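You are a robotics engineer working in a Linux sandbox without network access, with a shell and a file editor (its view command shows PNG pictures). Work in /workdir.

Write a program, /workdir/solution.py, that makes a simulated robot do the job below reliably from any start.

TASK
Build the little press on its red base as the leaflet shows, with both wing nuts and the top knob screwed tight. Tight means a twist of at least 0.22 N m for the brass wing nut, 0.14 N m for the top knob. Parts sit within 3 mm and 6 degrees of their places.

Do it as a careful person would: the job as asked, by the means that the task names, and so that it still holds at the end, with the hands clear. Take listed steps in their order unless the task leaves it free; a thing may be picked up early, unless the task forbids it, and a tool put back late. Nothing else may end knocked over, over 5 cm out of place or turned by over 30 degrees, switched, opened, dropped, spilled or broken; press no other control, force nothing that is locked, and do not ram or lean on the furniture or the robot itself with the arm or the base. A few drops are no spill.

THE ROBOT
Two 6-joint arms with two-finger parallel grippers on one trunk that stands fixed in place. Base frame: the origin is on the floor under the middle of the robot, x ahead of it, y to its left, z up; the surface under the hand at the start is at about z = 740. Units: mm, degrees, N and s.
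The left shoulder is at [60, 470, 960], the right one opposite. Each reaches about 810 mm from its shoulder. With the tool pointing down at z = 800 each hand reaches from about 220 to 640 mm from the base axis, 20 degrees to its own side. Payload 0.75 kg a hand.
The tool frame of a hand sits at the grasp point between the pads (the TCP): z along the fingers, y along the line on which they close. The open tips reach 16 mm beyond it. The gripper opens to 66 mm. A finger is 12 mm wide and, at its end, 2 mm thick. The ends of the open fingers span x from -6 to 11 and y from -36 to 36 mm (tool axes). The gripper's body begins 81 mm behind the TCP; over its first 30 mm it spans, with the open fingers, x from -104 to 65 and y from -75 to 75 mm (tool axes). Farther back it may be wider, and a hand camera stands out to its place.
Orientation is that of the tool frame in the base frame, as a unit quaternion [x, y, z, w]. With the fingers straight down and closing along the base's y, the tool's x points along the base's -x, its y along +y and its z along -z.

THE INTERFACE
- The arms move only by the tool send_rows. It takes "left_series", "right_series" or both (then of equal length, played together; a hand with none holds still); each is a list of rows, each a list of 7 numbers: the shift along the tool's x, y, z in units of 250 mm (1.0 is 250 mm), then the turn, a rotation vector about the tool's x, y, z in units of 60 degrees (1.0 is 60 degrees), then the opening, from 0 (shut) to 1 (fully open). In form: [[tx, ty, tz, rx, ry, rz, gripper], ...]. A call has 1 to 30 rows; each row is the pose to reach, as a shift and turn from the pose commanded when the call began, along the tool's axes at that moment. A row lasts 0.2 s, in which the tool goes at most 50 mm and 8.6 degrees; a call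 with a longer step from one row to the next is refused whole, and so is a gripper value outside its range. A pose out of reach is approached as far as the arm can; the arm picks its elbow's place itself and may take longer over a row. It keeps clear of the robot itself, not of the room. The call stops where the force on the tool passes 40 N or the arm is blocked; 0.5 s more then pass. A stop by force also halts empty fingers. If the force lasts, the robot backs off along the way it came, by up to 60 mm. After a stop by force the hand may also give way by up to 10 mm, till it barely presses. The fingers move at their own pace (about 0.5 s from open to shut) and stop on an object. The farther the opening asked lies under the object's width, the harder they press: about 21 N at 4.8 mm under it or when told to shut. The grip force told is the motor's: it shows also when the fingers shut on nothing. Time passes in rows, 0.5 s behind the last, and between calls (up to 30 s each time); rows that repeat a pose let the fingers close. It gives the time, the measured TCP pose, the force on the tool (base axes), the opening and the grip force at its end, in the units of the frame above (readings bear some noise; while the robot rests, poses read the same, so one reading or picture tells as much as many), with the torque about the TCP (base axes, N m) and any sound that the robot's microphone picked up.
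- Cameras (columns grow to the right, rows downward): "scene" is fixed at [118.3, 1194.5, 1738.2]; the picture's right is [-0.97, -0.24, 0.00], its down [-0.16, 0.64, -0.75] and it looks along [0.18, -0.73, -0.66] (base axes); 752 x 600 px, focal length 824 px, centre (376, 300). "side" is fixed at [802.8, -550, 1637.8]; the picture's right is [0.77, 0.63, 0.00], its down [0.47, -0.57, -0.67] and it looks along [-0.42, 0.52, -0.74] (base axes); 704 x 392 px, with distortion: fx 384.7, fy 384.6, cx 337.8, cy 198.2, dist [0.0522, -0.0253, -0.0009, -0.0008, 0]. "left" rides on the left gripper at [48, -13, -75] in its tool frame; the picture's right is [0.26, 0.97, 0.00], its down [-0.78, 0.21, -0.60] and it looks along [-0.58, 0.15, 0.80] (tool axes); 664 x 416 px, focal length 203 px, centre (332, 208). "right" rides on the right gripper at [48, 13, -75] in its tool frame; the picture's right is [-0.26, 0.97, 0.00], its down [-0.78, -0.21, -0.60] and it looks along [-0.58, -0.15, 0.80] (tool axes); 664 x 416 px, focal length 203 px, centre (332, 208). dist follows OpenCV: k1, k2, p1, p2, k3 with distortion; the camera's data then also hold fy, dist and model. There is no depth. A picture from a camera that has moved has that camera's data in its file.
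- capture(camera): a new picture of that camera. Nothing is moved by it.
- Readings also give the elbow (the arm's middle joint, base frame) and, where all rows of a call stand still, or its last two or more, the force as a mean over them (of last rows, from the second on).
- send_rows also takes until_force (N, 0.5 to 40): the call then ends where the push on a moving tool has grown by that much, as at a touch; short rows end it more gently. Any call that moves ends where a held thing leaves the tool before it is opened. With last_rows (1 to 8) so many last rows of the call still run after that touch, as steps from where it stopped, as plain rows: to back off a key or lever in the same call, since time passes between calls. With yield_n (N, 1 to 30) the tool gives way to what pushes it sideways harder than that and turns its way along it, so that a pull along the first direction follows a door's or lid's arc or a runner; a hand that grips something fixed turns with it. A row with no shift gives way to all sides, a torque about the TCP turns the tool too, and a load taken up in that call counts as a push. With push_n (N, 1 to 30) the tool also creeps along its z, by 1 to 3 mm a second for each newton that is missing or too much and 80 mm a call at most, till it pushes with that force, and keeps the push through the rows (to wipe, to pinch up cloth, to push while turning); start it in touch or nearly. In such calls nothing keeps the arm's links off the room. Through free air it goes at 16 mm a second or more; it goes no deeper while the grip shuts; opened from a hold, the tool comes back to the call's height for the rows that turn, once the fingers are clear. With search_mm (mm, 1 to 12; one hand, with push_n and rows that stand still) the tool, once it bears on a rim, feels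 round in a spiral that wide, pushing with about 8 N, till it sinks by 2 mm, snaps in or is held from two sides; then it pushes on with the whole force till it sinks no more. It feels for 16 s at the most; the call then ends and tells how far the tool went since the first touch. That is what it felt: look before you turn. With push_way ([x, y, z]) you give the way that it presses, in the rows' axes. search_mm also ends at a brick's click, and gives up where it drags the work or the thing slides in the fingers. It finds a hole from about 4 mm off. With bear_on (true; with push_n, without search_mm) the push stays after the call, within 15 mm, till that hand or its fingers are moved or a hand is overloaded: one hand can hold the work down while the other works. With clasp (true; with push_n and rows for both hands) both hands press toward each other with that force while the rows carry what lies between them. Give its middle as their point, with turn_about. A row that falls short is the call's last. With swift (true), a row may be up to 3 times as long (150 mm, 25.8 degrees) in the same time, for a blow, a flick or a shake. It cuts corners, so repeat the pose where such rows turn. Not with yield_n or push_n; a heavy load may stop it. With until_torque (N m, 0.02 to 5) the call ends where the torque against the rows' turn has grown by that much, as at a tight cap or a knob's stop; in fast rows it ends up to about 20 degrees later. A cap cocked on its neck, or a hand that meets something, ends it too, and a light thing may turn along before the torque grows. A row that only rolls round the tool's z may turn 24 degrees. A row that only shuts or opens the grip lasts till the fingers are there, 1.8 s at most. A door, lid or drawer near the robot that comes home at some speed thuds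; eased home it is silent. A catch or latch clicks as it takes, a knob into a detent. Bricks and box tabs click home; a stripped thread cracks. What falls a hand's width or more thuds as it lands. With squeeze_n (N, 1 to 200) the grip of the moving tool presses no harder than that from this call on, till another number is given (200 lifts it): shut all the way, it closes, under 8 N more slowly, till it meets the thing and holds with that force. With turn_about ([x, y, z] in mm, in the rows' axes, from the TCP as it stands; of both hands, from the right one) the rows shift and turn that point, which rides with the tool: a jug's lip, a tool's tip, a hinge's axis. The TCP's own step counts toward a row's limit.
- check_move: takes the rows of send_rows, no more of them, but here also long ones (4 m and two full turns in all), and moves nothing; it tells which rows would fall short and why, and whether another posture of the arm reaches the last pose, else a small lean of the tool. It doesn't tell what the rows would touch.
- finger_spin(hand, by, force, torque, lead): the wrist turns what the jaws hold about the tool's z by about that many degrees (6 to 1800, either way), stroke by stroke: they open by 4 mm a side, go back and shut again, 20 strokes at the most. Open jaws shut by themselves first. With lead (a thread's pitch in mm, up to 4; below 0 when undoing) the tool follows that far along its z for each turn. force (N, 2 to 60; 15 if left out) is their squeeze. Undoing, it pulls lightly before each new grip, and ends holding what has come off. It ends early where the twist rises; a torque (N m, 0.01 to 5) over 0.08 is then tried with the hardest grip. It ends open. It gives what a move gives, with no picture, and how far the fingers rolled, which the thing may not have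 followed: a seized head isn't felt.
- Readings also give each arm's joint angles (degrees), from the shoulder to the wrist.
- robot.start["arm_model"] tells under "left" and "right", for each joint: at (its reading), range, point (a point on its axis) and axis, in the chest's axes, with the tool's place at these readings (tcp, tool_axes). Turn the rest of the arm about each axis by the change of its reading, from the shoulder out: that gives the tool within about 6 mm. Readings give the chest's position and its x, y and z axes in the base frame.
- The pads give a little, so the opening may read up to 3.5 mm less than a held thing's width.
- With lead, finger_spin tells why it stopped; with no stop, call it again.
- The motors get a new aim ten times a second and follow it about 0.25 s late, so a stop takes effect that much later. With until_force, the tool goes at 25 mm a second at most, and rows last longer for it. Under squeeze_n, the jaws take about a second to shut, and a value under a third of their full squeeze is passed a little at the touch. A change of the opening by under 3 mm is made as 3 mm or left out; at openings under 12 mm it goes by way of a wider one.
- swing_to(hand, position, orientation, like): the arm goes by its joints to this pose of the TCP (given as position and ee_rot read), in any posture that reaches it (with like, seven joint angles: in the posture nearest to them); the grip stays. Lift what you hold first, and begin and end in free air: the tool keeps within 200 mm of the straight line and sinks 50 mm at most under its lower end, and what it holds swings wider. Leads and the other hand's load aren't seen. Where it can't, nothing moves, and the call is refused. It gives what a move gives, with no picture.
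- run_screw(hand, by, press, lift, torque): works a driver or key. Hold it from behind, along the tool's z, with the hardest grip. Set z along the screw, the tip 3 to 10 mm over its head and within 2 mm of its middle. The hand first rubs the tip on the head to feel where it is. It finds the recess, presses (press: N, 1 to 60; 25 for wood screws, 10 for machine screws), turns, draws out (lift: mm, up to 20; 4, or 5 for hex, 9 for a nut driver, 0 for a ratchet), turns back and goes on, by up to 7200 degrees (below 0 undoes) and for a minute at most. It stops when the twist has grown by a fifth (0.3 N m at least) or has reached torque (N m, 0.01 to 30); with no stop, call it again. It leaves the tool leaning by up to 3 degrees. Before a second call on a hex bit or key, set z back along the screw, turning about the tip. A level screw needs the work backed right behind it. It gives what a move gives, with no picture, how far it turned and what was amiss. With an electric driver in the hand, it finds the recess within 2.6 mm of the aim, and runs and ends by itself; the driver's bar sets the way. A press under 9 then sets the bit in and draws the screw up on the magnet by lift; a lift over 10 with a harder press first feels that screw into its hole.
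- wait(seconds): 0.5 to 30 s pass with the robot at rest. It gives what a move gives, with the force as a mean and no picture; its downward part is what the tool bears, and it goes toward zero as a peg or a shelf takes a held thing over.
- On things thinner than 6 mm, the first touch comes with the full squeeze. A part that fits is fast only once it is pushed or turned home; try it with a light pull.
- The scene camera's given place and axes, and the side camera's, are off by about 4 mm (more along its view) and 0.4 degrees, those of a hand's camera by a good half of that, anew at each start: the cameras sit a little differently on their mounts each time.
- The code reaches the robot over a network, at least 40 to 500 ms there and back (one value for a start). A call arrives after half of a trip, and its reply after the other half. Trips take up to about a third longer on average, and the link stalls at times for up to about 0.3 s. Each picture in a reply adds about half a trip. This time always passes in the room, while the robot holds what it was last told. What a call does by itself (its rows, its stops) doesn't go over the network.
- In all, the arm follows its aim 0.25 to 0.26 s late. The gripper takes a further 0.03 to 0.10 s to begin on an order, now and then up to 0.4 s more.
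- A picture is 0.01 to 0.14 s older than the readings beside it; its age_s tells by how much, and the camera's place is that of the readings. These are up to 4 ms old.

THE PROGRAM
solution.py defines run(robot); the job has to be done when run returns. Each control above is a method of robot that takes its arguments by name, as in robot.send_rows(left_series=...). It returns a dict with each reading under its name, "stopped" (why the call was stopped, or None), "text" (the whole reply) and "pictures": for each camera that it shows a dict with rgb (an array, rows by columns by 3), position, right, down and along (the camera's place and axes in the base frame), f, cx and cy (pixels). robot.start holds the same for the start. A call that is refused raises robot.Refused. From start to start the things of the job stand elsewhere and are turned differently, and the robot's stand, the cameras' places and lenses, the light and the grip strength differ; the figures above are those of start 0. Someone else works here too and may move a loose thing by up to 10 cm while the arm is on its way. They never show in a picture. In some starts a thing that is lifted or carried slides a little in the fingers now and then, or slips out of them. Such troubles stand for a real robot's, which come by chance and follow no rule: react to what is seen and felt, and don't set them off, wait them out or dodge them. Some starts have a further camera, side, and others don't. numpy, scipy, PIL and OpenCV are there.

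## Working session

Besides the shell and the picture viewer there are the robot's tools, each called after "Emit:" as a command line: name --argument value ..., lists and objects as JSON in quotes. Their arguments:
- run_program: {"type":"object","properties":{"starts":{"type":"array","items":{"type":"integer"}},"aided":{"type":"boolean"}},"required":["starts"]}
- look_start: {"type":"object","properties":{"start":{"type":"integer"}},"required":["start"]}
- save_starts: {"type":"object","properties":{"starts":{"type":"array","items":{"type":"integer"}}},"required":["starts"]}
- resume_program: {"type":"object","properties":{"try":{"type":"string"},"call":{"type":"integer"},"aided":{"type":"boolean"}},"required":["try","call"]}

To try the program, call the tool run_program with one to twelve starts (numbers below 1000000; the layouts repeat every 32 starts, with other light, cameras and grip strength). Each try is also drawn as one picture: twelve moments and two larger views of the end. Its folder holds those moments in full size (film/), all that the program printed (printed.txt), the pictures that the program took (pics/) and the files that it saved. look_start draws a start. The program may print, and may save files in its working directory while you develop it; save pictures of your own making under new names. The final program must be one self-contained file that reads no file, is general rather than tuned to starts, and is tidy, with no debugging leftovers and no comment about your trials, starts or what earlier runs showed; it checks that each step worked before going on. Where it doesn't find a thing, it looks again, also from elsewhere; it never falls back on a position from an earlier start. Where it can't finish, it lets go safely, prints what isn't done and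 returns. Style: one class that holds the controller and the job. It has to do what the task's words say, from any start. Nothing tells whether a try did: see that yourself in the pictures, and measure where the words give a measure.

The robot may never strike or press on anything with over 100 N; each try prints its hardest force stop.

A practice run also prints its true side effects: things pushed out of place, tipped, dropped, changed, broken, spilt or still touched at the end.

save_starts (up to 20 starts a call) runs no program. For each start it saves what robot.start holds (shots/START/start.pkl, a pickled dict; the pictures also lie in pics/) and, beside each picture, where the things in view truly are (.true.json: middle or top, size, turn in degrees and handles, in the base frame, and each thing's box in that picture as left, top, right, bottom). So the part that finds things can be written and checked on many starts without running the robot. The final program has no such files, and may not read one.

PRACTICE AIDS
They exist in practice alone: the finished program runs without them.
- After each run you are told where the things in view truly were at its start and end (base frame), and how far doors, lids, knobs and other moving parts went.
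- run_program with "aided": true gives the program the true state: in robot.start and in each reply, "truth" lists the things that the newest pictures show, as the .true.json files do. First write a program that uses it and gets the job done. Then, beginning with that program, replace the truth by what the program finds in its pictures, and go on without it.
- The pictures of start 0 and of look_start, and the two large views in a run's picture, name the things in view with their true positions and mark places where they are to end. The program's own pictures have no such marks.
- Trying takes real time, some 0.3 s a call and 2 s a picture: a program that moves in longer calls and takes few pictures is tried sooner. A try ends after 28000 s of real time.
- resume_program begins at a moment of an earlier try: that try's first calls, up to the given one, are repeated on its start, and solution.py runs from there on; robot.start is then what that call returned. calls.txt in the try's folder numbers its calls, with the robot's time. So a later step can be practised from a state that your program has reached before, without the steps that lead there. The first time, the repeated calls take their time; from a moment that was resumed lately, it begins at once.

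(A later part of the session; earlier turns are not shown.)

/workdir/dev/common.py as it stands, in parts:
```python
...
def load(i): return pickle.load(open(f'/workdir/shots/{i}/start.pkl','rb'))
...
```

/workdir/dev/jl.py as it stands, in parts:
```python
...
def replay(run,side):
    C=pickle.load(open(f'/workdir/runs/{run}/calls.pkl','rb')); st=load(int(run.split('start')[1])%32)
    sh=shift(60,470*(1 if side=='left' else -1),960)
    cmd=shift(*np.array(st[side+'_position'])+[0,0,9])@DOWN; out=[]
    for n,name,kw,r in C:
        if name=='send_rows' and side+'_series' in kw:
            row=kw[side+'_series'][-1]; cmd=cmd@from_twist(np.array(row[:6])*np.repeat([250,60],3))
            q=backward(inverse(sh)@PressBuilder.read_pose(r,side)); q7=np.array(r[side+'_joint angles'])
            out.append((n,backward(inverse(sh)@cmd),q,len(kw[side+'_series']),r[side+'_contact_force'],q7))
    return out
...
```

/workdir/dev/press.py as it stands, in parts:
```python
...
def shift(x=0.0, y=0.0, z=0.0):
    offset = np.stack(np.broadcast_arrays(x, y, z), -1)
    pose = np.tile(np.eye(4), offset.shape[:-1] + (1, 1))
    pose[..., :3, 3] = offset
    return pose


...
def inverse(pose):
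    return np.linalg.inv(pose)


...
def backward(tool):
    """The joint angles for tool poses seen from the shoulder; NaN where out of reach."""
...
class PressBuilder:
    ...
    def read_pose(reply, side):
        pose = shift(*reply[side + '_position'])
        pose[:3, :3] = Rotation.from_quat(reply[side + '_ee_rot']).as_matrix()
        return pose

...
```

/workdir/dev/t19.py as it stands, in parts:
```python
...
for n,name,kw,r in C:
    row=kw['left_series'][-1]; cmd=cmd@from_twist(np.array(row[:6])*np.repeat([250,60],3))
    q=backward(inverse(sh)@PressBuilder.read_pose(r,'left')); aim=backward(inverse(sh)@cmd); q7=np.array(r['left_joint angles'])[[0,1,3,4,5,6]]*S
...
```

```bash
cd /workdir; cat dev/devrun.py dev/show.py dev/dbg.py dev/build.sh solution.py dev/t17.py; cat runs/011_start0/printed.txt
```

```text
import os
os.environ['OMP_NUM_THREADS']='1'; os.environ['OPENBLAS_NUM_THREADS']='1'
from dbg import *
import copy, traceback
cv2.setNumThreads(1)
class Proxy:
    def __init__(s,robot): s.r=robot; s.n=0; s.start=robot.start; s.Refused=robot.Refused; s.truth=robot.start.get('truth'); s.last=robot.start; s.t=0; s.calls=[]
    def __getattr__(s,name):
        f=getattr(s.r,name)
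        def call(**kw):
            r=f(**kw); s.n+=1
            if r.get('truth'): s.truth=r['truth']
            if 'time_s' in r: s.t=r['time_s']
            if name!='capture': s.last=r
            s.calls.append((s.n,name,kw,{k:v for k,v in r.items() if k not in('pictures',)}))
            if r.get('stopped'): print('   STOPPED',s.n,r['stopped'])
            if 'sound' in r.get('text','') or 'heard' in r.get('text',''): print('   SOUND',s.n,[l for l in r['text'].split('\n') if 'sound' in l or 'heard' in l])
            return r
        return call
def short(T): return '[%.1f %.1f %.1f yaw %.1f tilt %.1f]'%(*T[:3,3],yaw_of(T),tilt_of(T))
class Dev(PressBuilder):
    def __init__(s,robot,resume=None):
        p=Proxy(robot); s.verbose=1
        if resume:
            st=pickle.load(open(f'/workdir/runs/{resume}.pkl','rb')); p.n=st.pop('n'); s.__dict__.update(st); s.robot=p
            for part in s.parts: part.kind=KINDS[part.kind]
        else: super().__init__(p)
        os.makedirs('views',exist_ok=True); s.lastview=None
    def say(s,*a): print('%d %.0fs'%(s.robot.n,s.robot.t),*a,flush=True)
    def checkpoint(s,name):
        kinds=[p.kind for p in s.parts]
        for p in s.parts: p.kind=p.kind.name
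        st={k:v for k,v in s.__dict__.items() if k not in('robot','lastview','verbose')}; st['n']=s.robot.n
        pickle.dump(st,open(f'ck_{name}.pkl','wb'))
        for p,k in zip(s.parts,kinds): p.kind=k
        s.say('CHECKPOINT',name)
    def keep(s,view,arm,fits):
        d=dict(rgb=cv2.imencode('.png',view.rgb)[1],hidden=cv2.imencode('.png',view.hidden)[1],focal=view.focal,centre=view.centre,size=view.size,pose=view.pose,white=view.white,fits=fits,
               bodies=[('base',s.base)]+[(p.kind.name,p.pose) for p in s.parts],truth=s.robot.truth)
        if arm: d.update(side=arm.side,gap=arm.gap,mount=arm.mount,joints=arm.joints,tool=tool_pose(arm),held=arm.held and arm.held.kind.name,grip=arm.grip)
        pickle.dump(d,open('views/%04d.pkl'%view.n,'wb'))
    def look(s,arm):
        v=super().look(arm); v.n=s.robot.n; v.arm=arm; v.fits=[]; s.keep(v,arm,[]); return v
    def fixed_look(s,cam):
        p=s.robot.capture(camera=cam)['pictures'][cam]; v=make_view(p,given_pose(p)); v.n=s.robot.n; v.fits=[]; v.arm=None; s.keep(v,None,[]); return v
    def nearest_truth(s,name,pose):
        c=[t for t in s.robot.truth or [] if NAMES.get(t['name'])==name]
        if not c: return None
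        return min(c,key=lambda t:np.linalg.norm(true_pose(t)[:3,3]-pose[:3,3]))
    def tell(s,name,pose):
        t=s.nearest_truth(name,pose)
        if not t: return ''
        return 'true %s y%d t%d z%s'%(np.array(t['centre']).astype(int),t['yaw'],t['tilt'],np.array(t['foot_top_z']).astype(int))
    def measure(s,view,part,doubt,search=0.,**kw):
        before=part.pose; f=super().measure(view,part,doubt,search,**kw)
        view.fits.append((part.kind.name,before,f.pose,f.quality)); s.keep(view,view.arm,view.fits)
        if s.verbose: s.say('  fit',part.kind.name,'q%.2f w%d'%(f.quality,f.weight),short(f.pose),'moved',to_twist(inverse(before)@f.pose).round(1),s.tell(part.kind.name,f.pose))
        return f
    def sight_base(s,arm,view,others=()):
        before=view.pose; n=len(arm.sightings); f=super().sight_base(arm,view,others)
        view.fits.append(('base',s.base,f.pose,f.quality)); s.keep(view,view.arm,view.fits)
        s.say('  base',arm.side,'q%.2f w%d'%(f.quality,f.weight),'pred',to_twist(inverse(s.base)@before@inverse(view.pose)@f.pose).round(1),'post',to_twist(inverse(s.base)@f.pose).round(1),len(arm.sightings)>n)
        return f
    def settle(s,arm,goal,within,point=FINGERTIP,tries=6):
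        n=s.robot.n; super().settle(arm,goal,within,point,tries)
        if s.verbose>1: s.say('  settle',s.robot.n-n,*[m.round(1) for m in s.miss(arm,goal,point)])
    def lower(s,arm,goal,point,entry,slack=0.):
        s.trace=(goal,point,[]); r=super().lower(arm,goal,point,entry,slack)
        if s.verbose>1: s.say('  lower',' '.join(s.trace[2]))
        s.trace=None; return r
    def nudge(s,arm,*a,**k):
        super().nudge(arm,*a,**k)
        if getattr(s,'trace',None): s.trace[2].append('(%.1f %.1f %.1f|%.0f)'%(*-s.miss(arm,*s.trace[:2])[0],arm.reply[arm.side+'_contact_force'][2]))
    def wiggle(s,arm,*a,**k):
        z=tool_pose(arm)[2,3]; super().wiggle(arm,*a,**k); s.say('  wiggle sank %.1f'%(z-tool_pose(arm)[2,3]))
    def note(s,view,f):
        view.fits.append(('base',s.base,f.pose,f.quality)); s.keep(view,view.arm,view.fits)
        s.say('  base q%.2f w%d'%(f.quality,f.weight),to_twist(inverse(s.base)@f.pose).round(1))
    def plan_for(s,name,places,relays=True):
        kind=KINDS[name]; layers=height_map([b for b in s.bodies(*[p for p in s.parts if not p.placed])])
        place=max(places,key=lambda p:grasp_costs(s.arms,kind,p@kind.turns,8,kind.lift,layers,3.5).min()); goals=place@kind.turns; plans=[]
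        for part in s.parts:
            if part.kind is kind and not part.placed:
                layers=height_map(s.bodies(part)); plans.append(plan_carry(s.arms,part,goals,grasp_costs(s.arms,kind,goals,8,kind.lift,layers,3.5),layers,relays))
        p=min(plans,key=lambda p:p.cost); p.place=place
        s.say('PLAN',name,p.arm.side,'cost %.1f'%p.cost,'final',p.final,'lean %d %d'%(180-tilt_of(p.part.pose@p.grasp),180-tilt_of(p.target@p.grasp)),short(p.part.pose),'->',short(p.target))
        return p
    def set_gap(s,arm,gap,**kw):
        super().set_gap(arm,gap,**kw)
        if s.verbose: s.say('  gap',round(gap,1),'->',arm.gap,'force',arm.reply[arm.side+'_grasp_force'])
    def start_with_truth(s):
        st=s.robot.start; views=[make_view(p,given_pose(p)) for p in st['pictures'].values()]
        s.base,_=find_base(views); s.leaflet=s.base@shift(350,0,0)@turn(Z,-90); T={}
        for t in st['truth']: T[tuple(t['centre'])]=t
        for a in s.arms: s.park(a)
        views=[s.fixed_look(c) for c in('scene','side') if c in st['pictures']]
        for t in s.robot.truth: T[tuple(t['centre'])]=t
        s.base,_=find_base(views)
        f=max((fit_shape(v,SHAPES['base'],s.base,spread(10,10,.1,.1,.1,.1),search=15) for v in views),key=lambda f:f.quality)
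        s.base=shift(*f.pose[:2,3],TABLE_Z); s.say('base',s.base[:2,3],f.quality)
        s.parts=[SimpleNamespace(kind=KINDS[NAMES[t['name']]],pose=true_pose(t),shunned=0,placed=False) for t in T.values() if NAMES.get(t['name']) in KINDS]
        s.say(len(s.parts),'parts')
    def finish(s):
        pickle.dump(s.robot.calls,open('calls.pkl','wb'))
def guarded(d,f):
    try: f(d)
    except Exception: traceback.print_exc(file=__import__('sys').stdout)
    d.finish()
from dbg import *
import sys
# show.py run n1 n2 ... [raw] [full] [cols=3] [size=600]
run=sys.argv[1]; opt=dict(a.split('=') if '=' in a else (a,1) for a in sys.argv[2:] if not a[0].isdigit()); N=view_numbers(run); ns=[]
for a in sys.argv[2:]:
    if a[0].isdigit(): lo,hi=(a.split('-')*2)[:2]; ns+=[n for n in N if int(lo)<=n<=int(hi)]
ims=[]
for n in ns:
    v=load_view(run,n); items=[(SHAPES[f[0]],f[2]) for f in v.fits if f[0] in SHAPES]
    if 'guess' in opt: items=[(SHAPES[f[0]],f[1]) for f in v.fits if f[0] in SHAPES]
    others=[(SHAPES[k],T) for k,T in v.bodies if not any(k==f[0] and np.linalg.norm(T[:3,3]-f[2][:3,3])<15 for f in v.fits)]
    if 'all' in opt: items+=others; others=[]
    crop=(0,0,*v.size) if 'full' in opt else (tuple(map(int,opt['crop'].split(','))) if 'crop' in opt else None)
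    if 'raw' in opt and crop is None and items:
        u=np.vstack([expected_edges(v,sh,inverse(v.pose)@T,[]).pixels for sh,T in items]); crop=np.r_[np.maximum(u.min(0)-12,0),np.minimum(u.max(0)+12,v.size)].astype(int) if len(u) else None
    ims.append(overlay(v,[] if 'raw' in opt else items,others,int(opt.get('size',600)),crop,text='%d '%n+' '.join('%s %.2f'%(f[0],f[3]) for f in v.fits)))
sheet(ims,int(opt.get('cols',3)),opt.get('out','a')+'.png')
import pickle, glob, time, json
import press
from press import *
from common import load, truth, sheet, gam, plot
np.set_printoptions(suppress=True,linewidth=200,precision=2)
def logs(*names): return [r for n in names for r in pickle.load(open(f'/workdir/runs/{n}/log.pkl','rb'))]
def campose(p): return from_axes(p['position'],[p[a] for a in('right','down','along')])
def nominal_mount(h):
    s=1 if h=='left' else -1
    return from_axes([47.6,-12.5*s,-75],np.array([[.2563*s,-.7756,-.5769],[.9666,.2056*s,.153*s],[0,-.5968,.8024]]).T)
def overlay(view,items,others=(),scale=3,crop=None,pad=12,g=.7,text=None):
    B=inverse(view.pose); items=[(s,B@T) for s,T in items]; others=[(s,B@T) for s,T in others]
    pts=[expected_edges(view,sh,T,[o for o in items if o[1] is not T]+others,most=4000).pixels for sh,T in items]; u=np.vstack(pts) if pts else np.zeros((0,2))
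    if crop is None: crop=np.r_[np.maximum(u.min(0)-pad,0),np.minimum(u.max(0)+pad,view.size)].astype(int) if len(u) else (0,0,*view.size)
    crop=np.array(crop)
    im=gam(view.rgb[crop[1]:crop[3],crop[0]:crop[2]],g)
    if scale>20: scale=scale/max(im.shape[:2])
    im=cv2.resize(im,None,fx=scale,fy=scale,interpolation=cv2.INTER_CUBIC)
    for k,p in enumerate(pts):
        for q in (p-crop[:2]+.5)*scale-.5: cv2.circle(im,(int(q[0]*4),int(q[1]*4)),4,[(0,255,0),(0,255,255),(0,90,255),(255,0,255)][k%4],-1,cv2.LINE_AA,2)
    if text: cv2.putText(im,text,(4,14),0,.5,(255,255,255),3); cv2.putText(im,text,(4,14),0,.5,(0,0,200),1)
    return im
NAMES={'drain plate':'plate','stave panel':'stave','press hoop':'hoop','press beam':'beam','hand wheel':'wheel','brass wing nut':'nut','top knob':'knob','leaflet':'leaflet'}
def true_pose(t):
    c=np.array(t['centre'],float); R=turn(Z,t['yaw']); k=NAMES[t['name']]
    if k=='nut':
        R=R@turn(X,t['tilt']); return shift(*c)@R@shift(z=-11.5)
    return shift(*c)@R@shift(z=-t['size'][2]/2 if t['tilt'] or t['foot_top_z'][0]!=740 else 740-c[2])
def load_view(run,n):
    d=pickle.load(open(f'/workdir/runs/{run}/views/%04d.pkl'%n,'rb')); v=SimpleNamespace(**d); v.rgb=cv2.imdecode(d['rgb'],1); v.hidden=cv2.imdecode(d['hidden'],0); v.n=n
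    v.tones=(v.rgb/v.white).astype(np.float32)@OPPONENT.T; return v
def view_numbers(run): return sorted(int(f[-8:-4]) for f in glob.glob(f'/workdir/runs/{run}/views/*.pkl'))
#!/bin/bash
cat /workdir/dev/src/*.py > /workdir/dev/press.py
import sys; sys.path.insert(0,'/workdir/dev')
from devrun import *
def job(d):
    d.verbose=2
    plan=d.plan_for('plate',[d.base@shift(z=15.5)]); d.pick_up(plan); d.bring_in(plan,5,(0,0,0)); d.let_go(plan.arm,30); plan.part.placed=True
    d.measure(d.look(plan.arm),plan.part,spread(2,2,2,1,1,.1)); d.checkpoint('plate')
    places=[d.base@turn(Z,72*k)@shift(50,0,13) for k in range(5)]
    while places:
        plan=d.plan_for('stave',places); d.pick_up(plan)
        if not plan.final: d.set_down(plan); continue
        d.bring_in(plan,8.5,(0,0,0)); d.let_go(plan.arm,17); plan.part.placed=True; places=[p for p in places if p is not plan.place]
        d.measure(d.look(plan.arm),plan.part,spread(2,2,2,2,2,2)); d.checkpoint('stave%d'%(5-len(places)))
def run(robot): guarded(Dev(robot,'007_start0/ck_cal'),job)
from dbg import *
import sys
B=pickle.load(open('bases.pkl','rb'))
def arm(side,s): 
    sh=shift(60,470*s,960); return SimpleNamespace(side=side,shoulder=sh,stand=sh,offsets=np.zeros(6))
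arms=[arm('left',1),arm('right',-1)]
for i in map(int,sys.argv[1:]):
    base=B[i]@shift(4,0,0); t0=time.time()
    parts=[SimpleNamespace(kind=KINDS[NAMES[t['name']]],pose=true_pose(t),shunned=0,placed=False) for t in truth(i) if NAMES.get(t['name']) in KINDS]
    fixed=[(SHAPES['base'],base),(SHAPES['leaflet'],base@shift(350,0,0)@turn(Z,-90))]
    places=[('plate',[base@shift(z=12)])]+[('stave',[base@turn(Z,72*k)@shift(50,0,12) for k in range(5)])]+[('hoop',[base@shift(z=86)]),('beam',[base@shift(z=74)@turn(Z,90)]),('nut',[base@shift(0,y,152) for y in(-88,88)]),('wheel',[base@shift(z=167)]),('knob',[base@shift(z=186)])]
    out=[]
    for name,P in places:
        kind=KINDS[name]
        while P:
            best=None
            layers=height_map(fixed+[(p.kind.shape,p.pose) for p in parts if p.placed])
            Q=max(P,key=lambda p:grasp_costs(arms,kind,p@kind.turns,8,kind.lift,layers,3.5).min())
            for relays in (False,True):
              for part in parts:
                if part.kind is not kind or part.placed: continue
                layers=height_map(fixed+[(p.kind.shape,p.pose) for p in parts if p is not part])
                goals=Q@kind.turns; ag=grasp_costs(arms,kind,goals,8,kind.lift,layers,3.5)
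                pl=plan_carry(arms,part,goals,ag,layers,relays)
                if best is None or pl.cost<best.cost: best=pl
              if best.cost<RELAY_COST+3: break
            if not np.isfinite(best.cost): out.append(name+' FAIL goal %.1f start %s'%(ag.min(),[(p.pose[:2,3].round(),grasp_costs(arms,kind,p.pose[None],kind.spare,35,height_map(fixed+[(o.kind.shape,o.pose) for o in parts if o is not p])).min().round(1)) for p in parts if p.kind is kind and not p.placed])); break
            lean=lambda T:round(180-tilt_of(T@best.grasp))
            out.append('%s%s %s %.1f(%d,%d)'%(name,'' if best.final else '~',best.arm.side[0],best.cost,lean(best.part.pose),lean(best.target)))
            best.part.pose=best.rest
            if best.final:
                best.part.placed=True; P=[p for p in P if np.linalg.norm(p[:3,3]-best.target[:3,3])>1]
                if name=='hoop': best.part.pose=base@shift(z=70)
    print(i,base[:2,3],'%.0fs'%(time.time()-t0),'; '.join(out),flush=True)
26 0s PLAN plate left cost 0.0 final True lean 0 0 [471.0 288.0 740.0 yaw -15.0 tilt 0.0] -> [410.1 55.2 755.5 yaw 0.0 tilt 0.0]
28 77s   fit plate q0.35 w196 [477.1 296.0 732.7 yaw -15.0 tilt 0.4] moved [ 3.9  9.3 -7.3  0.3 -0.2 -0. ] true [471 288 753] y-15 t0 z[740 767]
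30 78s   fit plate q0.33 w178 [476.7 296.0 731.7 yaw -14.6 tilt 0.5] moved [-0.5 -0.  -1.   0.2 -0.1  0.4] true [471 288 753] y-15 t0 z[740 767]
33 80s   settle 3 [-0.2 -0.7  0.1] [-0.2  0.1 -0.3]
34 82s   gap 0 -> 15.2 force 21.3
36 83s   fit plate q0.60 w139 [473.6 294.8 752.8 yaw -14.1 tilt 7.3] moved [ 0.2 -3.3  5.4  6.9  0.1  0.7] true [472 289 769] y-15 t0 z[755 783]
38 87s   fit plate q0.64 w136 [408.7 54.2 792.3 yaw -0.6 tilt 1.9] moved [-0.2  0.4  1.3  1.6 -0.1 -0.4] true [409  49 808] y-1 t7 z[790 826]
38 87s   base q0.57 w284 [ 0.   0.1 -0.3 -0.  -0.  -0.1]
40 88s   fit plate q0.64 w137 [411.6 57.1 771.0 yaw -0.0 tilt 0.7] moved [ 0.1 -0.  -0.2 -0.2 -0.6 -0. ] true [412  53 787] y0 t9 z[767 806]
40 88s   base q0.43 w306 [-0.1  0.2 -0.1 -0.  -0.1 -0.1]
43 91s   settle 3 [ 0.6 -1.7  2.8] [-0.3 -0.  -0.2]
47 94s   lower (-2.5 0.7 5.5|2) (-1.7 0.8 4.8|4) (0.4 0.5 3.2|6) (1.0 0.2 3.0|9)
48 98s   wiggle sank 0.5
49 99s   lower (1.3 -0.2 2.4|10)
51 101s   gap 30 -> 30.0 force 0.1
53 102s   fit plate q0.86 w124 [410.1 56.5 756.2 yaw -1.0 tilt 0.3] moved [-1.2  1.3 -1.6  0.3  0.   0. ] true [410  50 767] y-1 t0 z[754 781]
53 102s CHECKPOINT plate
53 102s PLAN stave right cost 2.4 final True lean 10 10 [270.0 28.0 740.0 yaw -128.0 tilt 0.0] -> [425.6 7.7 753.0 yaw -72.0 tilt 0.0]
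56 115s   fit stave q0.50 w85 [268.0 30.0 739.9 yaw -126.8 tilt 0.3] moved [-0.3 -2.7 -0.1 -0.1  0.3  1.2] true [270  28 780] y-128 t0 z[740 820]
58 117s   fit stave q0.48 w87 [268.5 29.4 740.0 yaw -127.7 tilt 0.2] moved [ 0.2  0.7  0.1 -0.1 -0.3 -0.9] true [270  28 780] y-128 t0 z[740 820]
61 119s   settle 3 [0.4 0.5 0.8] [-0.2 -0.1  0.1]
62 120s   gap 0 -> 8.1 force 21.2
64 121s   fit stave q0.36 w43 [268.3 25.0 757.4 yaw -125.1 tilt 0.9] moved [ 1.2  1.1 -0.1  1.  -0.1  2.6] true [269  24 798] y-129 t1 z[757 838]
66 125s   fit stave q0.35 w45 [426.7 4.8 785.4 yaw -72.0 tilt 0.4] moved [0.1 0.4 0.2 0.2 0.  0.5] true [425   2 825] y-77 t1 z[784 865]
66 125s   base q0.63 w333 [ 0.5 -0.8  0.5  0.  -0.   0.1]
68 127s   fit stave q0.37 w44 [425.0 5.4 771.8 yaw -72.1 tilt 0.3] moved [ 0.3  0.4  0.2  0.1 -0.3 -0.1] true [423   3 811] y-76 t1 z[770 852]
68 127s   base q0.63 w326 [ 0.5 -0.7  0.4  0.1 -0.   0.1]
71 129s   settle 3 [ 0.5 -0.6  3.8] [ 0.2  0.1 -0.1]
79 136s   lower (-0.2 1.2 10.3|2) (0.7 0.8 6.2|4) (0.8 1.0 6.1|5) (2.3 1.5 4.9|6) (2.9 1.8 4.2|6) (3.3 2.2 3.8|6) (4.6 2.7 1.9|7) (4.8 2.9 1.8|10)
81 138s   gap 17 -> 17.4 force 0.0
83 139s   fit stave q0.31 w77 [429.9 10.2 755.6 yaw -70.7 tilt 2.4] moved [-0.6 -0.9  0.4  0.9  0.7  1.1] true [425   5 794] y-74 t0 z[754 834]
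83 139s CHECKPOINT stave1
83 139s PLAN stave left cost 0.0 final True lean 0 0 [517.0 142.0 740.0 yaw -66.0 tilt 0.0] -> [460.1 55.2 753.0 yaw 0.0 tilt 0.0]
87 152s   fit stave q0.59 w100 [518.2 144.7 741.1 yaw -65.9 tilt 0.1] moved [-2.   2.3  1.1  0.   0.1  0.1] true [517 142 780] y-66 t0 z[740 820]
89 153s   fit stave q0.56 w98 [518.2 144.2 741.4 yaw -66.4 tilt 0.1] moved [ 0.5 -0.2  0.2  0.  -0.1 -0.6] true [517 142 780] y-66 t0 z[740 820]
95 158s   settle 6 [ 0.6 -0.5  9.5] [-0.2 -0.2  0.3]
96 159s   gap 0 -> 11.1 force 21.2
Traceback (most recent call last):
  File "/workdir/dev/devrun.py", line 106, in guarded
    try: f(d)
         ~^^^
  File "solution.py", line 9, in job
    plan=d.plan_for('stave',places); d.pick_up(plan)
                                     ~~~~~~~~~^^^^^^
  File "/workdir/dev/press.py", line 1010, in pick_up
    raise Setback('missed the grip')
press.Setback: missed the grip
```

View /workdir/start0/pics/000_scene.png

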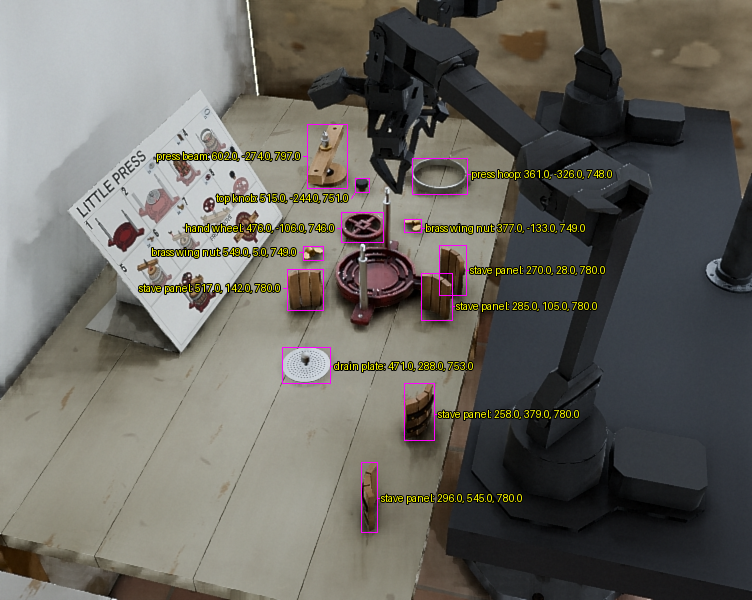

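```bash
cd /workdir/dev; ./build.sh; python show.py 011_start0 28 30 36 38 40 53 cols=3 size=520; ls ../view
```

```text
a.png
b.png
c.png
```

View /workdir/view/a.png

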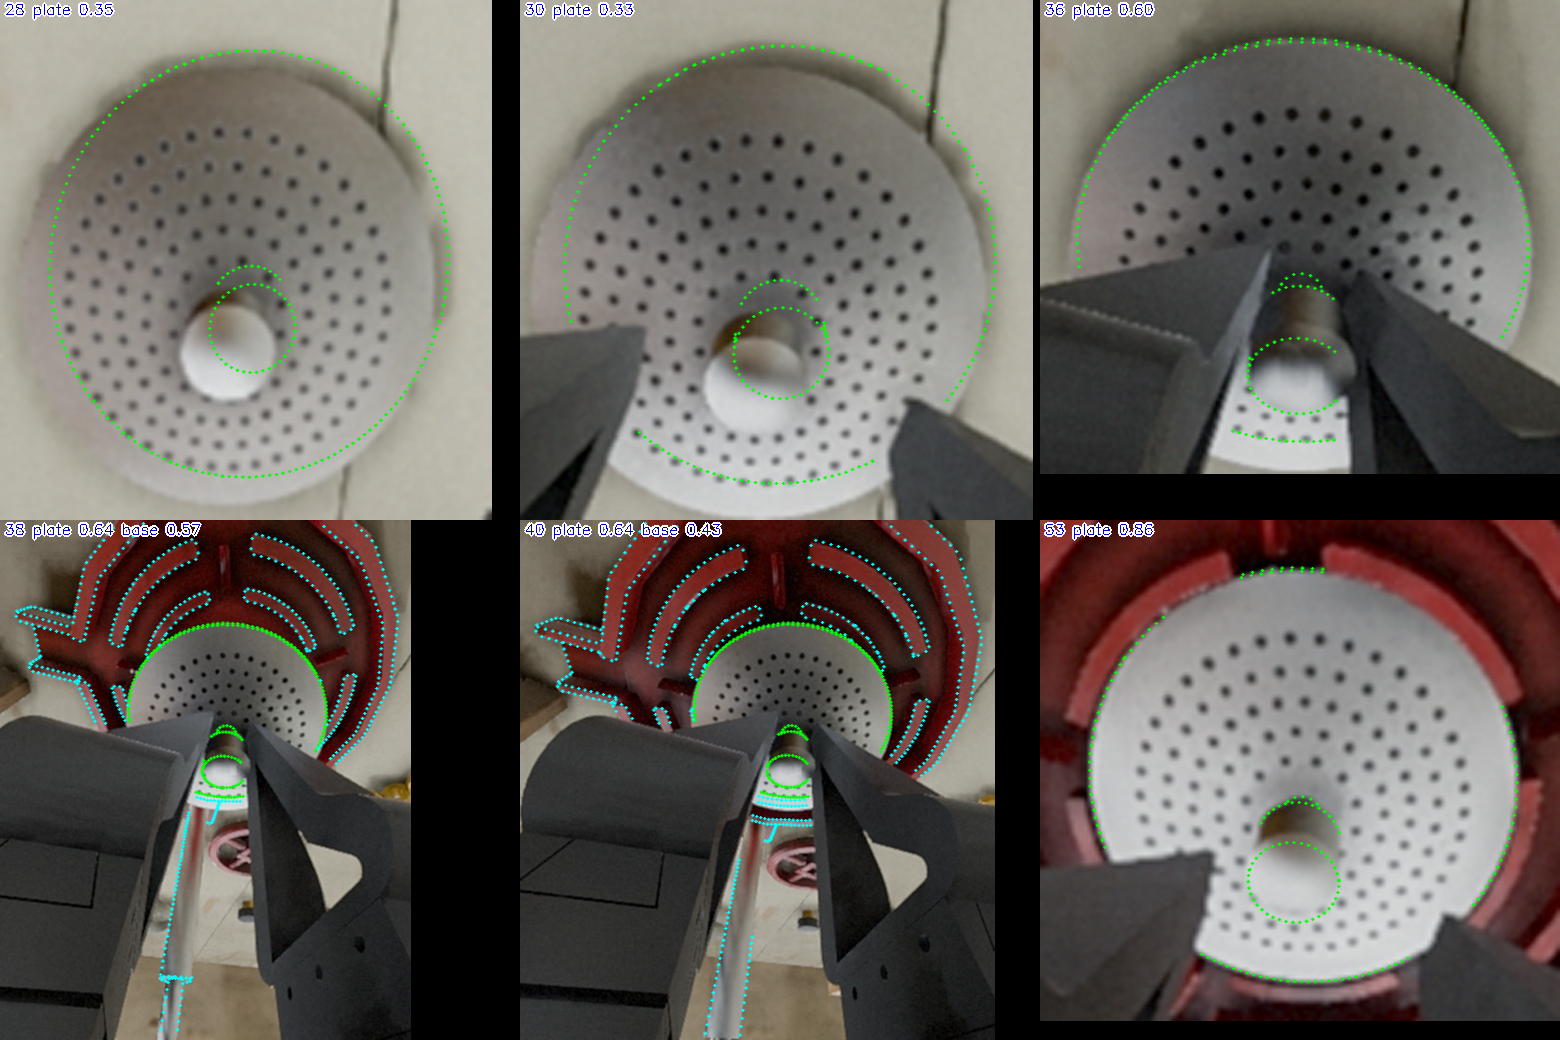

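```bash
cd /workdir/dev; python show.py 011_start0 56 58 64 68 83 89 cols=3 size=520; python show.py 011_start0 68 83 full cols=2 size=800 out=b
```

```text
(no output)
```

View /workdir/view/a.png

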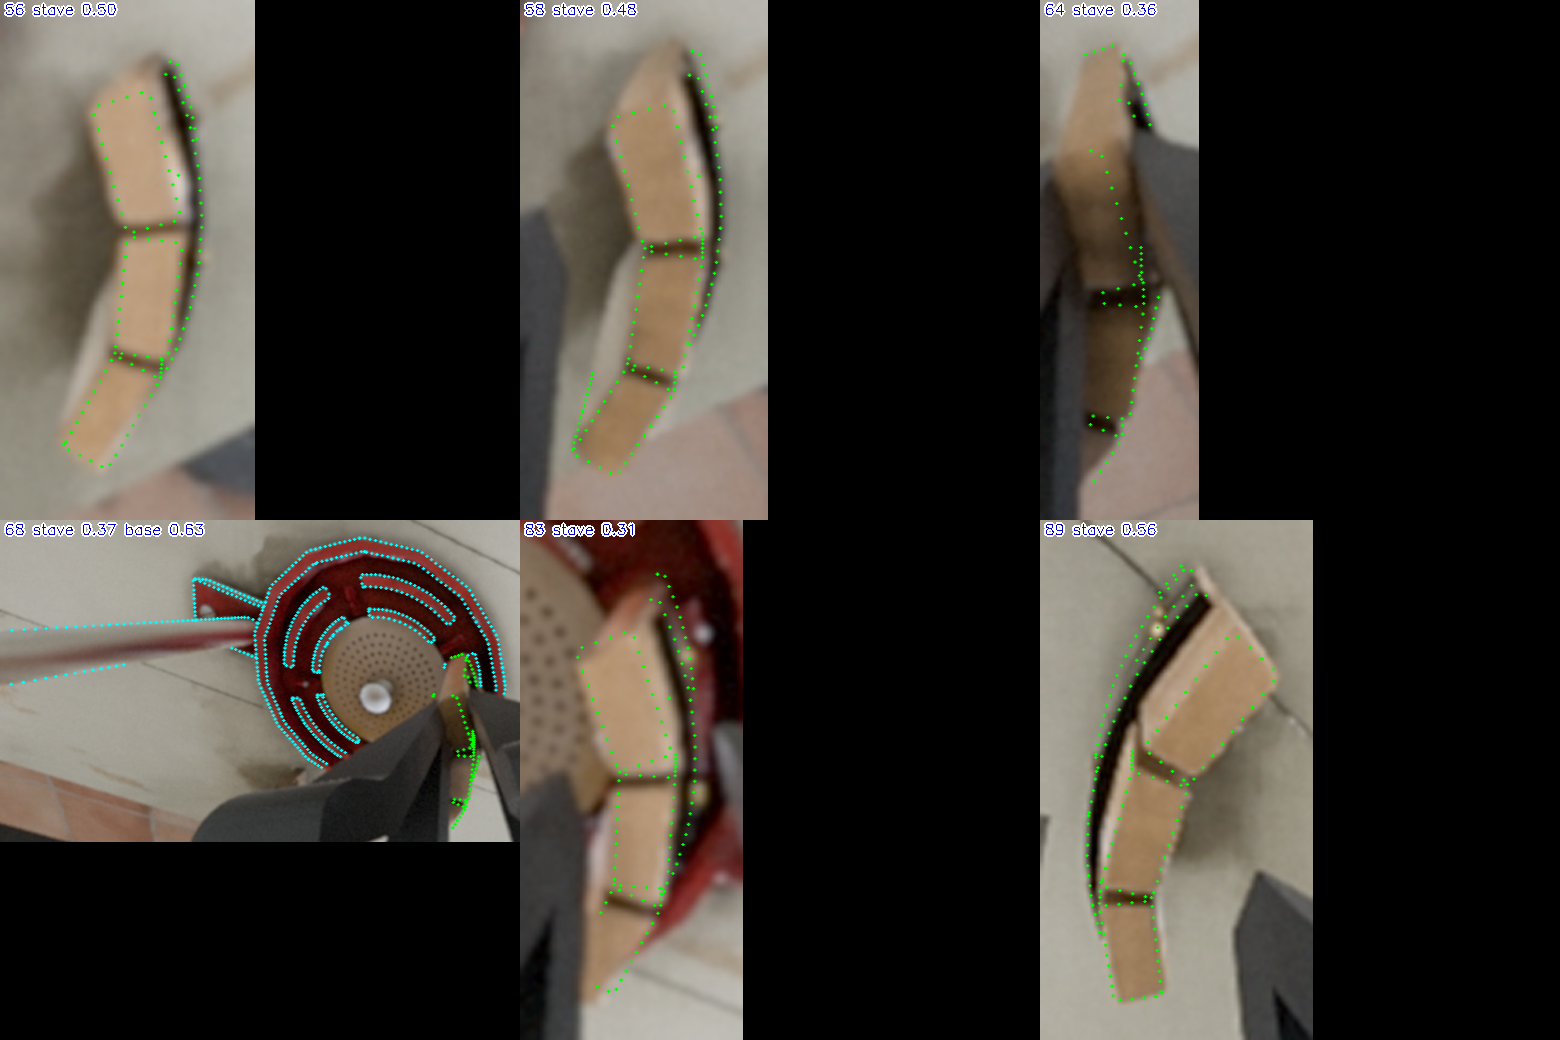

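View /workdir/view/b.png

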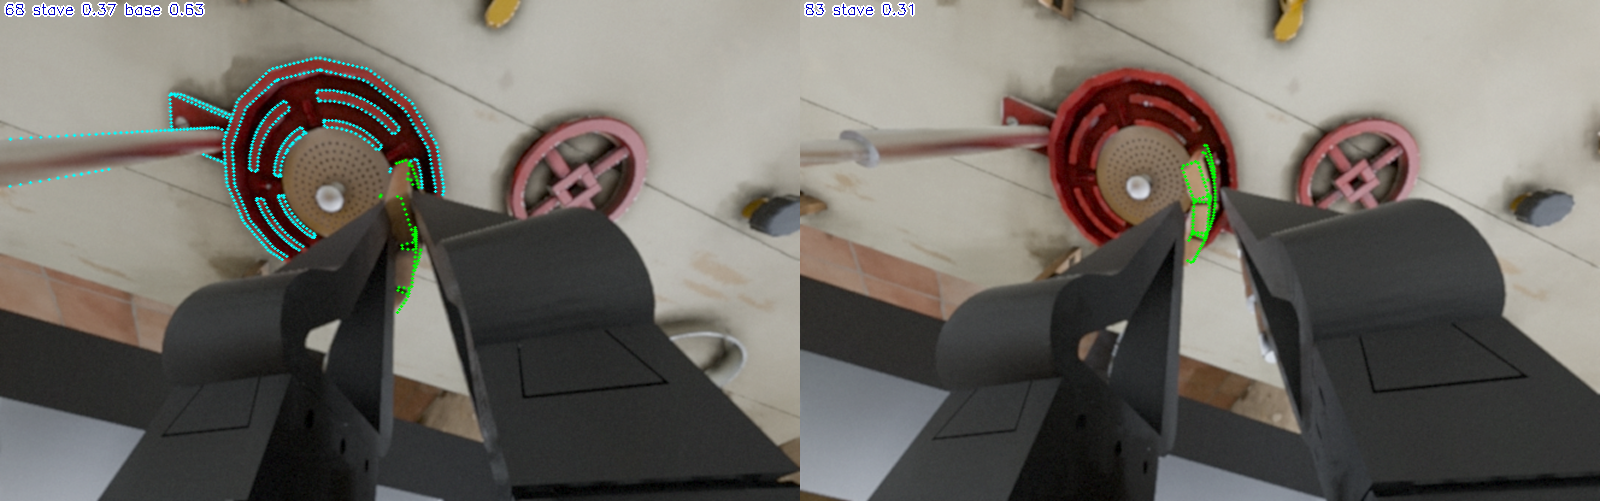

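```bash
cd /workdir/dev; cat jl.py; cat > t20.py <<'E'
from dbg import *
import sys
calls=pickle.load(open(f'/workdir/runs/{sys.argv[1]}/calls.pkl','rb'))
lo,hi=int(sys.argv[2]),int(sys.argv[3])
for n,name,kw,r in calls:
    if not lo<=n<=hi or name!='send_rows': continue
    side='left' if 'left_series' in kw else 'right'; rows=np.array(kw[side+'_series'])
    sh=shift(60,470*(1 if side=='left' else -1),960)
    T=PressBuilder.read_pose(r,side); q=backward(inverse(sh)@T)
    print(n,side,len(rows),'row',(rows[-1,:6]*np.repeat([250,60],3)).round(2),'pos',T[:3,3].round(1),'q',q.round(2),'F',r[side+'_contact_force'])
E
python t20.py 011_start0 57 96
```

```text
from dbg import *
import sys
def replay(run,side):
    C=pickle.load(open(f'/workdir/runs/{run}/calls.pkl','rb')); st=load(int(run.split('start')[1])%32)
    sh=shift(60,470*(1 if side=='left' else -1),960)
    cmd=shift(*np.array(st[side+'_position'])+[0,0,9])@DOWN; out=[]
    for n,name,kw,r in C:
        if name=='send_rows' and side+'_series' in kw:
            row=kw[side+'_series'][-1]; cmd=cmd@from_twist(np.array(row[:6])*np.repeat([250,60],3))
            q=backward(inverse(sh)@PressBuilder.read_pose(r,side)); q7=np.array(r[side+'_joint angles'])
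            out.append((n,backward(inverse(sh)@cmd),q,len(kw[side+'_series']),r[side+'_contact_force'],q7))
    return out
if __name__=='__main__':
    O=replay(sys.argv[1],sys.argv[2]); lo,hi=map(int,sys.argv[3:5])
    for a,b in zip(O,O[1:]):
        if lo<=b[0]<=hi: print(b[0],b[3],'daim',b[1]-a[1],'dq',b[2]-a[2],'lag',b[1]-b[2])
    print([o[2] for o in O if o[0]<=hi][-1],joint_play([o[2] for o in O if o[0]<=hi][-1]))
57 right 2 row [-3.12  4.73 40.53 -0.66 -0.25 -1.33] pos [283.1  18.2 847.7] q [ 69.94  43.01  65.5  -12.83  71.31 -93.36] F [0.4, 2.2, 4.0]
59 right 1 row [ 0.14 -2.6  18.96  0.1  -0.31  1.07] pos [288.1  18.4 828. ] q [ 69.41  45.1   65.53 -12.9   69.33 -92.86] F [-1.9, -3.5, 3.2]
60 right 1 row [-2.52  1.21  3.78 -0.14 -0.22  0.06] pos [286.9  16.5 821.6] q [ 69.42  45.18  66.67 -12.88  68.17 -92.49] F [2.2, 5.5, 4.0]
61 right 1 row [-1.12 -0.51 -0.26 -0.11 -0.16 -0.04] pos [285.3  16.9 821.1] q [ 69.43  45.25  66.58 -12.39  68.28 -92.56] F [-2.7, -6.6, 2.4]
62 right 3 row [ 0.  0.  0. -0.  0.  0.] pos [284.9  15.9 820.9] q [ 69.41  45.21  66.67 -12.32  68.46 -92.62] F [-4.4, -13.9, 1.3]
63 right 1 row [  7.54  -2.45 -34.7    1.79   0.15   0.3 ] pos [285.4  14.7 838.2] q [ 69.4   43.94  65.59 -12.33  71.2  -93.03] F [0.0, 0.4, -7.0]
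65 right 13 row [154.22 -22.14  26.35   6.83  -2.25 -51.87] pos [443.7   4.5 863.6] q [  52.29   56.54   36.14   -3.88   79.55 -165.81] F [3.9, 5.4, 4.7]
67 right 2 row [-3.35 -2.08 15.35 -0.38 -0.6  -0.04] pos [441.9   5.8 849.7] q [  52.52   57.74   36.41   -3.95   78.67 -165.6 ] F [2.5, 3.0, 4.0]
69 right 1 row [ 0.78 -0.48  2.84  0.05  0.22 -0.06] pos [441.5   5.3 844.3] q [  52.48   58.17   36.57   -3.85   78.43 -165.73] F [-6.0, -8.8, 3.0]
70 right 1 row [ 1.52  0.34  0.18  0.2   0.34 -0.02] pos [442.2   6.8 842.1] q [  52.51   58.33   36.72   -3.84   77.7  -165.92] F [-4.4, -5.6, 1.8]
71 right 1 row [0.24 0.89 0.05 0.13 0.09 0.11] pos [442.4   7.  842. ] q [  52.53   58.31   36.79   -3.91   77.56 -165.89] F [3.7, 4.5, 3.3]
72 right 1 row [-0.43  0.67  2.48  0.16  0.02  0.11] pos [442.7   7.6 841.6] q [  52.54   58.61   36.27   -3.91   77.78 -165.89] F [-6.1, -7.5, 2.5]
73 right 1 row [-0.78  0.84  2.43  0.15  0.02  0.11] pos [443.4   6.8 837.5] q [  52.42   58.23   37.83   -3.84   76.27 -165.94] F [8.2, 10.6, 4.0]
74 right 1 row [-0.41 -0.06  2.47 -0.   -0.    0.  ] pos [443.5   7.  837.4] q [  52.42   58.32   37.66   -3.84   76.34 -165.94] F [5.1, 6.4, 4.8]
75 right 1 row [-0.41 -0.06  2.47  0.    0.   -0.  ] pos [444.9   6.8 836.1] q [  52.19   58.18   38.21   -3.5    75.58 -166.08] F [10.2, 12.7, 6.5]
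76 right 1 row [-0.41 -0.06  2.47  0.    0.   -0.  ] pos [445.4   6.9 835.4] q [  52.15   58.15   38.42   -3.46   75.24 -166.12] F [6.9, 8.6, 6.3]
77 right 1 row [-0.41 -0.06  2.47  0.   -0.   -0.  ] pos [445.7   7.3 835.1] q [  52.17   58.24   38.32   -3.53   75.16 -166.08] F [5.7, 7.0, 6.4]
78 right 1 row [-0.41 -0.06  2.47  0.   -0.   -0.  ] pos [446.7   7.5 833.2] q [  52.08   58.21   38.77   -3.44   74.42 -166.26] F [10.2, 11.8, 7.4]
79 right 1 row [-0.41 -0.06  2.47  0.    0.   -0.  ] pos [446.8   7.6 833.1] q [  52.1    58.14   38.94   -3.51   74.22 -166.22] F [2.5, 3.4, 9.7]
80 right 1 row [  8.01  -0.79 -17.61   0.48   1.73  -0.38] pos [446.7   7.9 833. ] q [  52.12   58.2    38.84   -3.52   74.26 -166.23] F [7.8, 8.5, 0.1]
81 right 2 row [ 0.  0.  0.  0. -0.  0.] pos [446.5   7.6 831.8] q [  52.12   58.12   39.23   -3.52   73.95 -166.22] F [13.5, 17.1, 0.2]
82 right 2 row [ -0.26   2.13 -51.35   0.04   0.31   0.16] pos [441.6   2.  874.9] q [  52.14   53.73   39.48   -3.41   78.19 -166.31] F [18.7, 23.1, -1.7]
84 right 30 row [-467.98  324.49 -273.22   11.45   -6.67 -112.54] pos [ 249.2 -568.4 1078.2] q [-27.51 -27.34 112.73   0.03  94.98   0.26] F [8.4, -2.8, 4.3]
85 right 1 row [-0. -0.  0.  0. -0. -0.] pos [ 248.9 -568.3 1077.9] q [-27.49 -27.33 112.78   0.    95.03   0.27] F [7.2, -3.6, 4.3]
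86 left 19 row [ -42.79 -516.56  189.21   -0.84   -3.4     6.37] pos [522.  135.5 882.9] q [-37.18  51.55  41.72   3.63  87.17 -59.05] F [-18.7, 13.8, -1.1]
88 left 2 row [ 0.97  6.6  40.89 -0.99  0.99  0.08] pos [523.4 142.2 846.3] q [-36.46  52.42  47.07   3.41  81.31 -58.68] F [2.0, -2.2, 4.7]
90 left 1 row [ 2.64 -1.93 20.67  0.08 -0.02  0.89] pos [523.2 142.1 825.3] q [-36.46  53.54  48.98   3.37  78.19 -58.51] F [0.9, -0.3, 4.2]
91 left 1 row [ 1.11 -0.8   2.72 -0.09 -0.    0.27] pos [521.6 141.4 821.2] q [-36.66  53.9   49.1    3.52  78.04 -58.4 ] F [-5.3, 3.9, 3.8]
92 left 1 row [-0.43 -0.67 -0.01  0.12 -0.03  0.06] pos [521.3 141.3 818.7] q [-36.63  54.34  48.72   3.35  78.29 -58.21] F [-18.0, 13.6, 0.5]
93 left 1 row [-0.7  -0.66 -0.    0.22 -0.22 -0.03] pos [522.3 140.7 818. ] q [-36.65  54.66  48.24   3.43  78.38 -58.24] F [-17.3, 12.7, 0.8]
94 left 1 row [-0.11  0.06 -0.    0.2  -0.15 -0.03] pos [522.8 140.6 817.8] q [-36.65  54.73  48.15   3.52  78.32 -58.04] F [-1.0, 2.0, 2.1]
95 left 1 row [ 0.24  0.27 -0.01  0.18 -0.08 -0.16] pos [521.8 141.3 811.8] q [-36.63  54.7   49.38   3.46  77.03 -57.97] F [13.4, -10.2, -0.7]
96 left 3 row [ 0. -0.  0. -0.  0. -0.] pos [521.8 140.4 811.4] q [-36.68  54.63  49.59   3.39  76.65 -57.99] F [14.1, -12.6, 0.1]
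```

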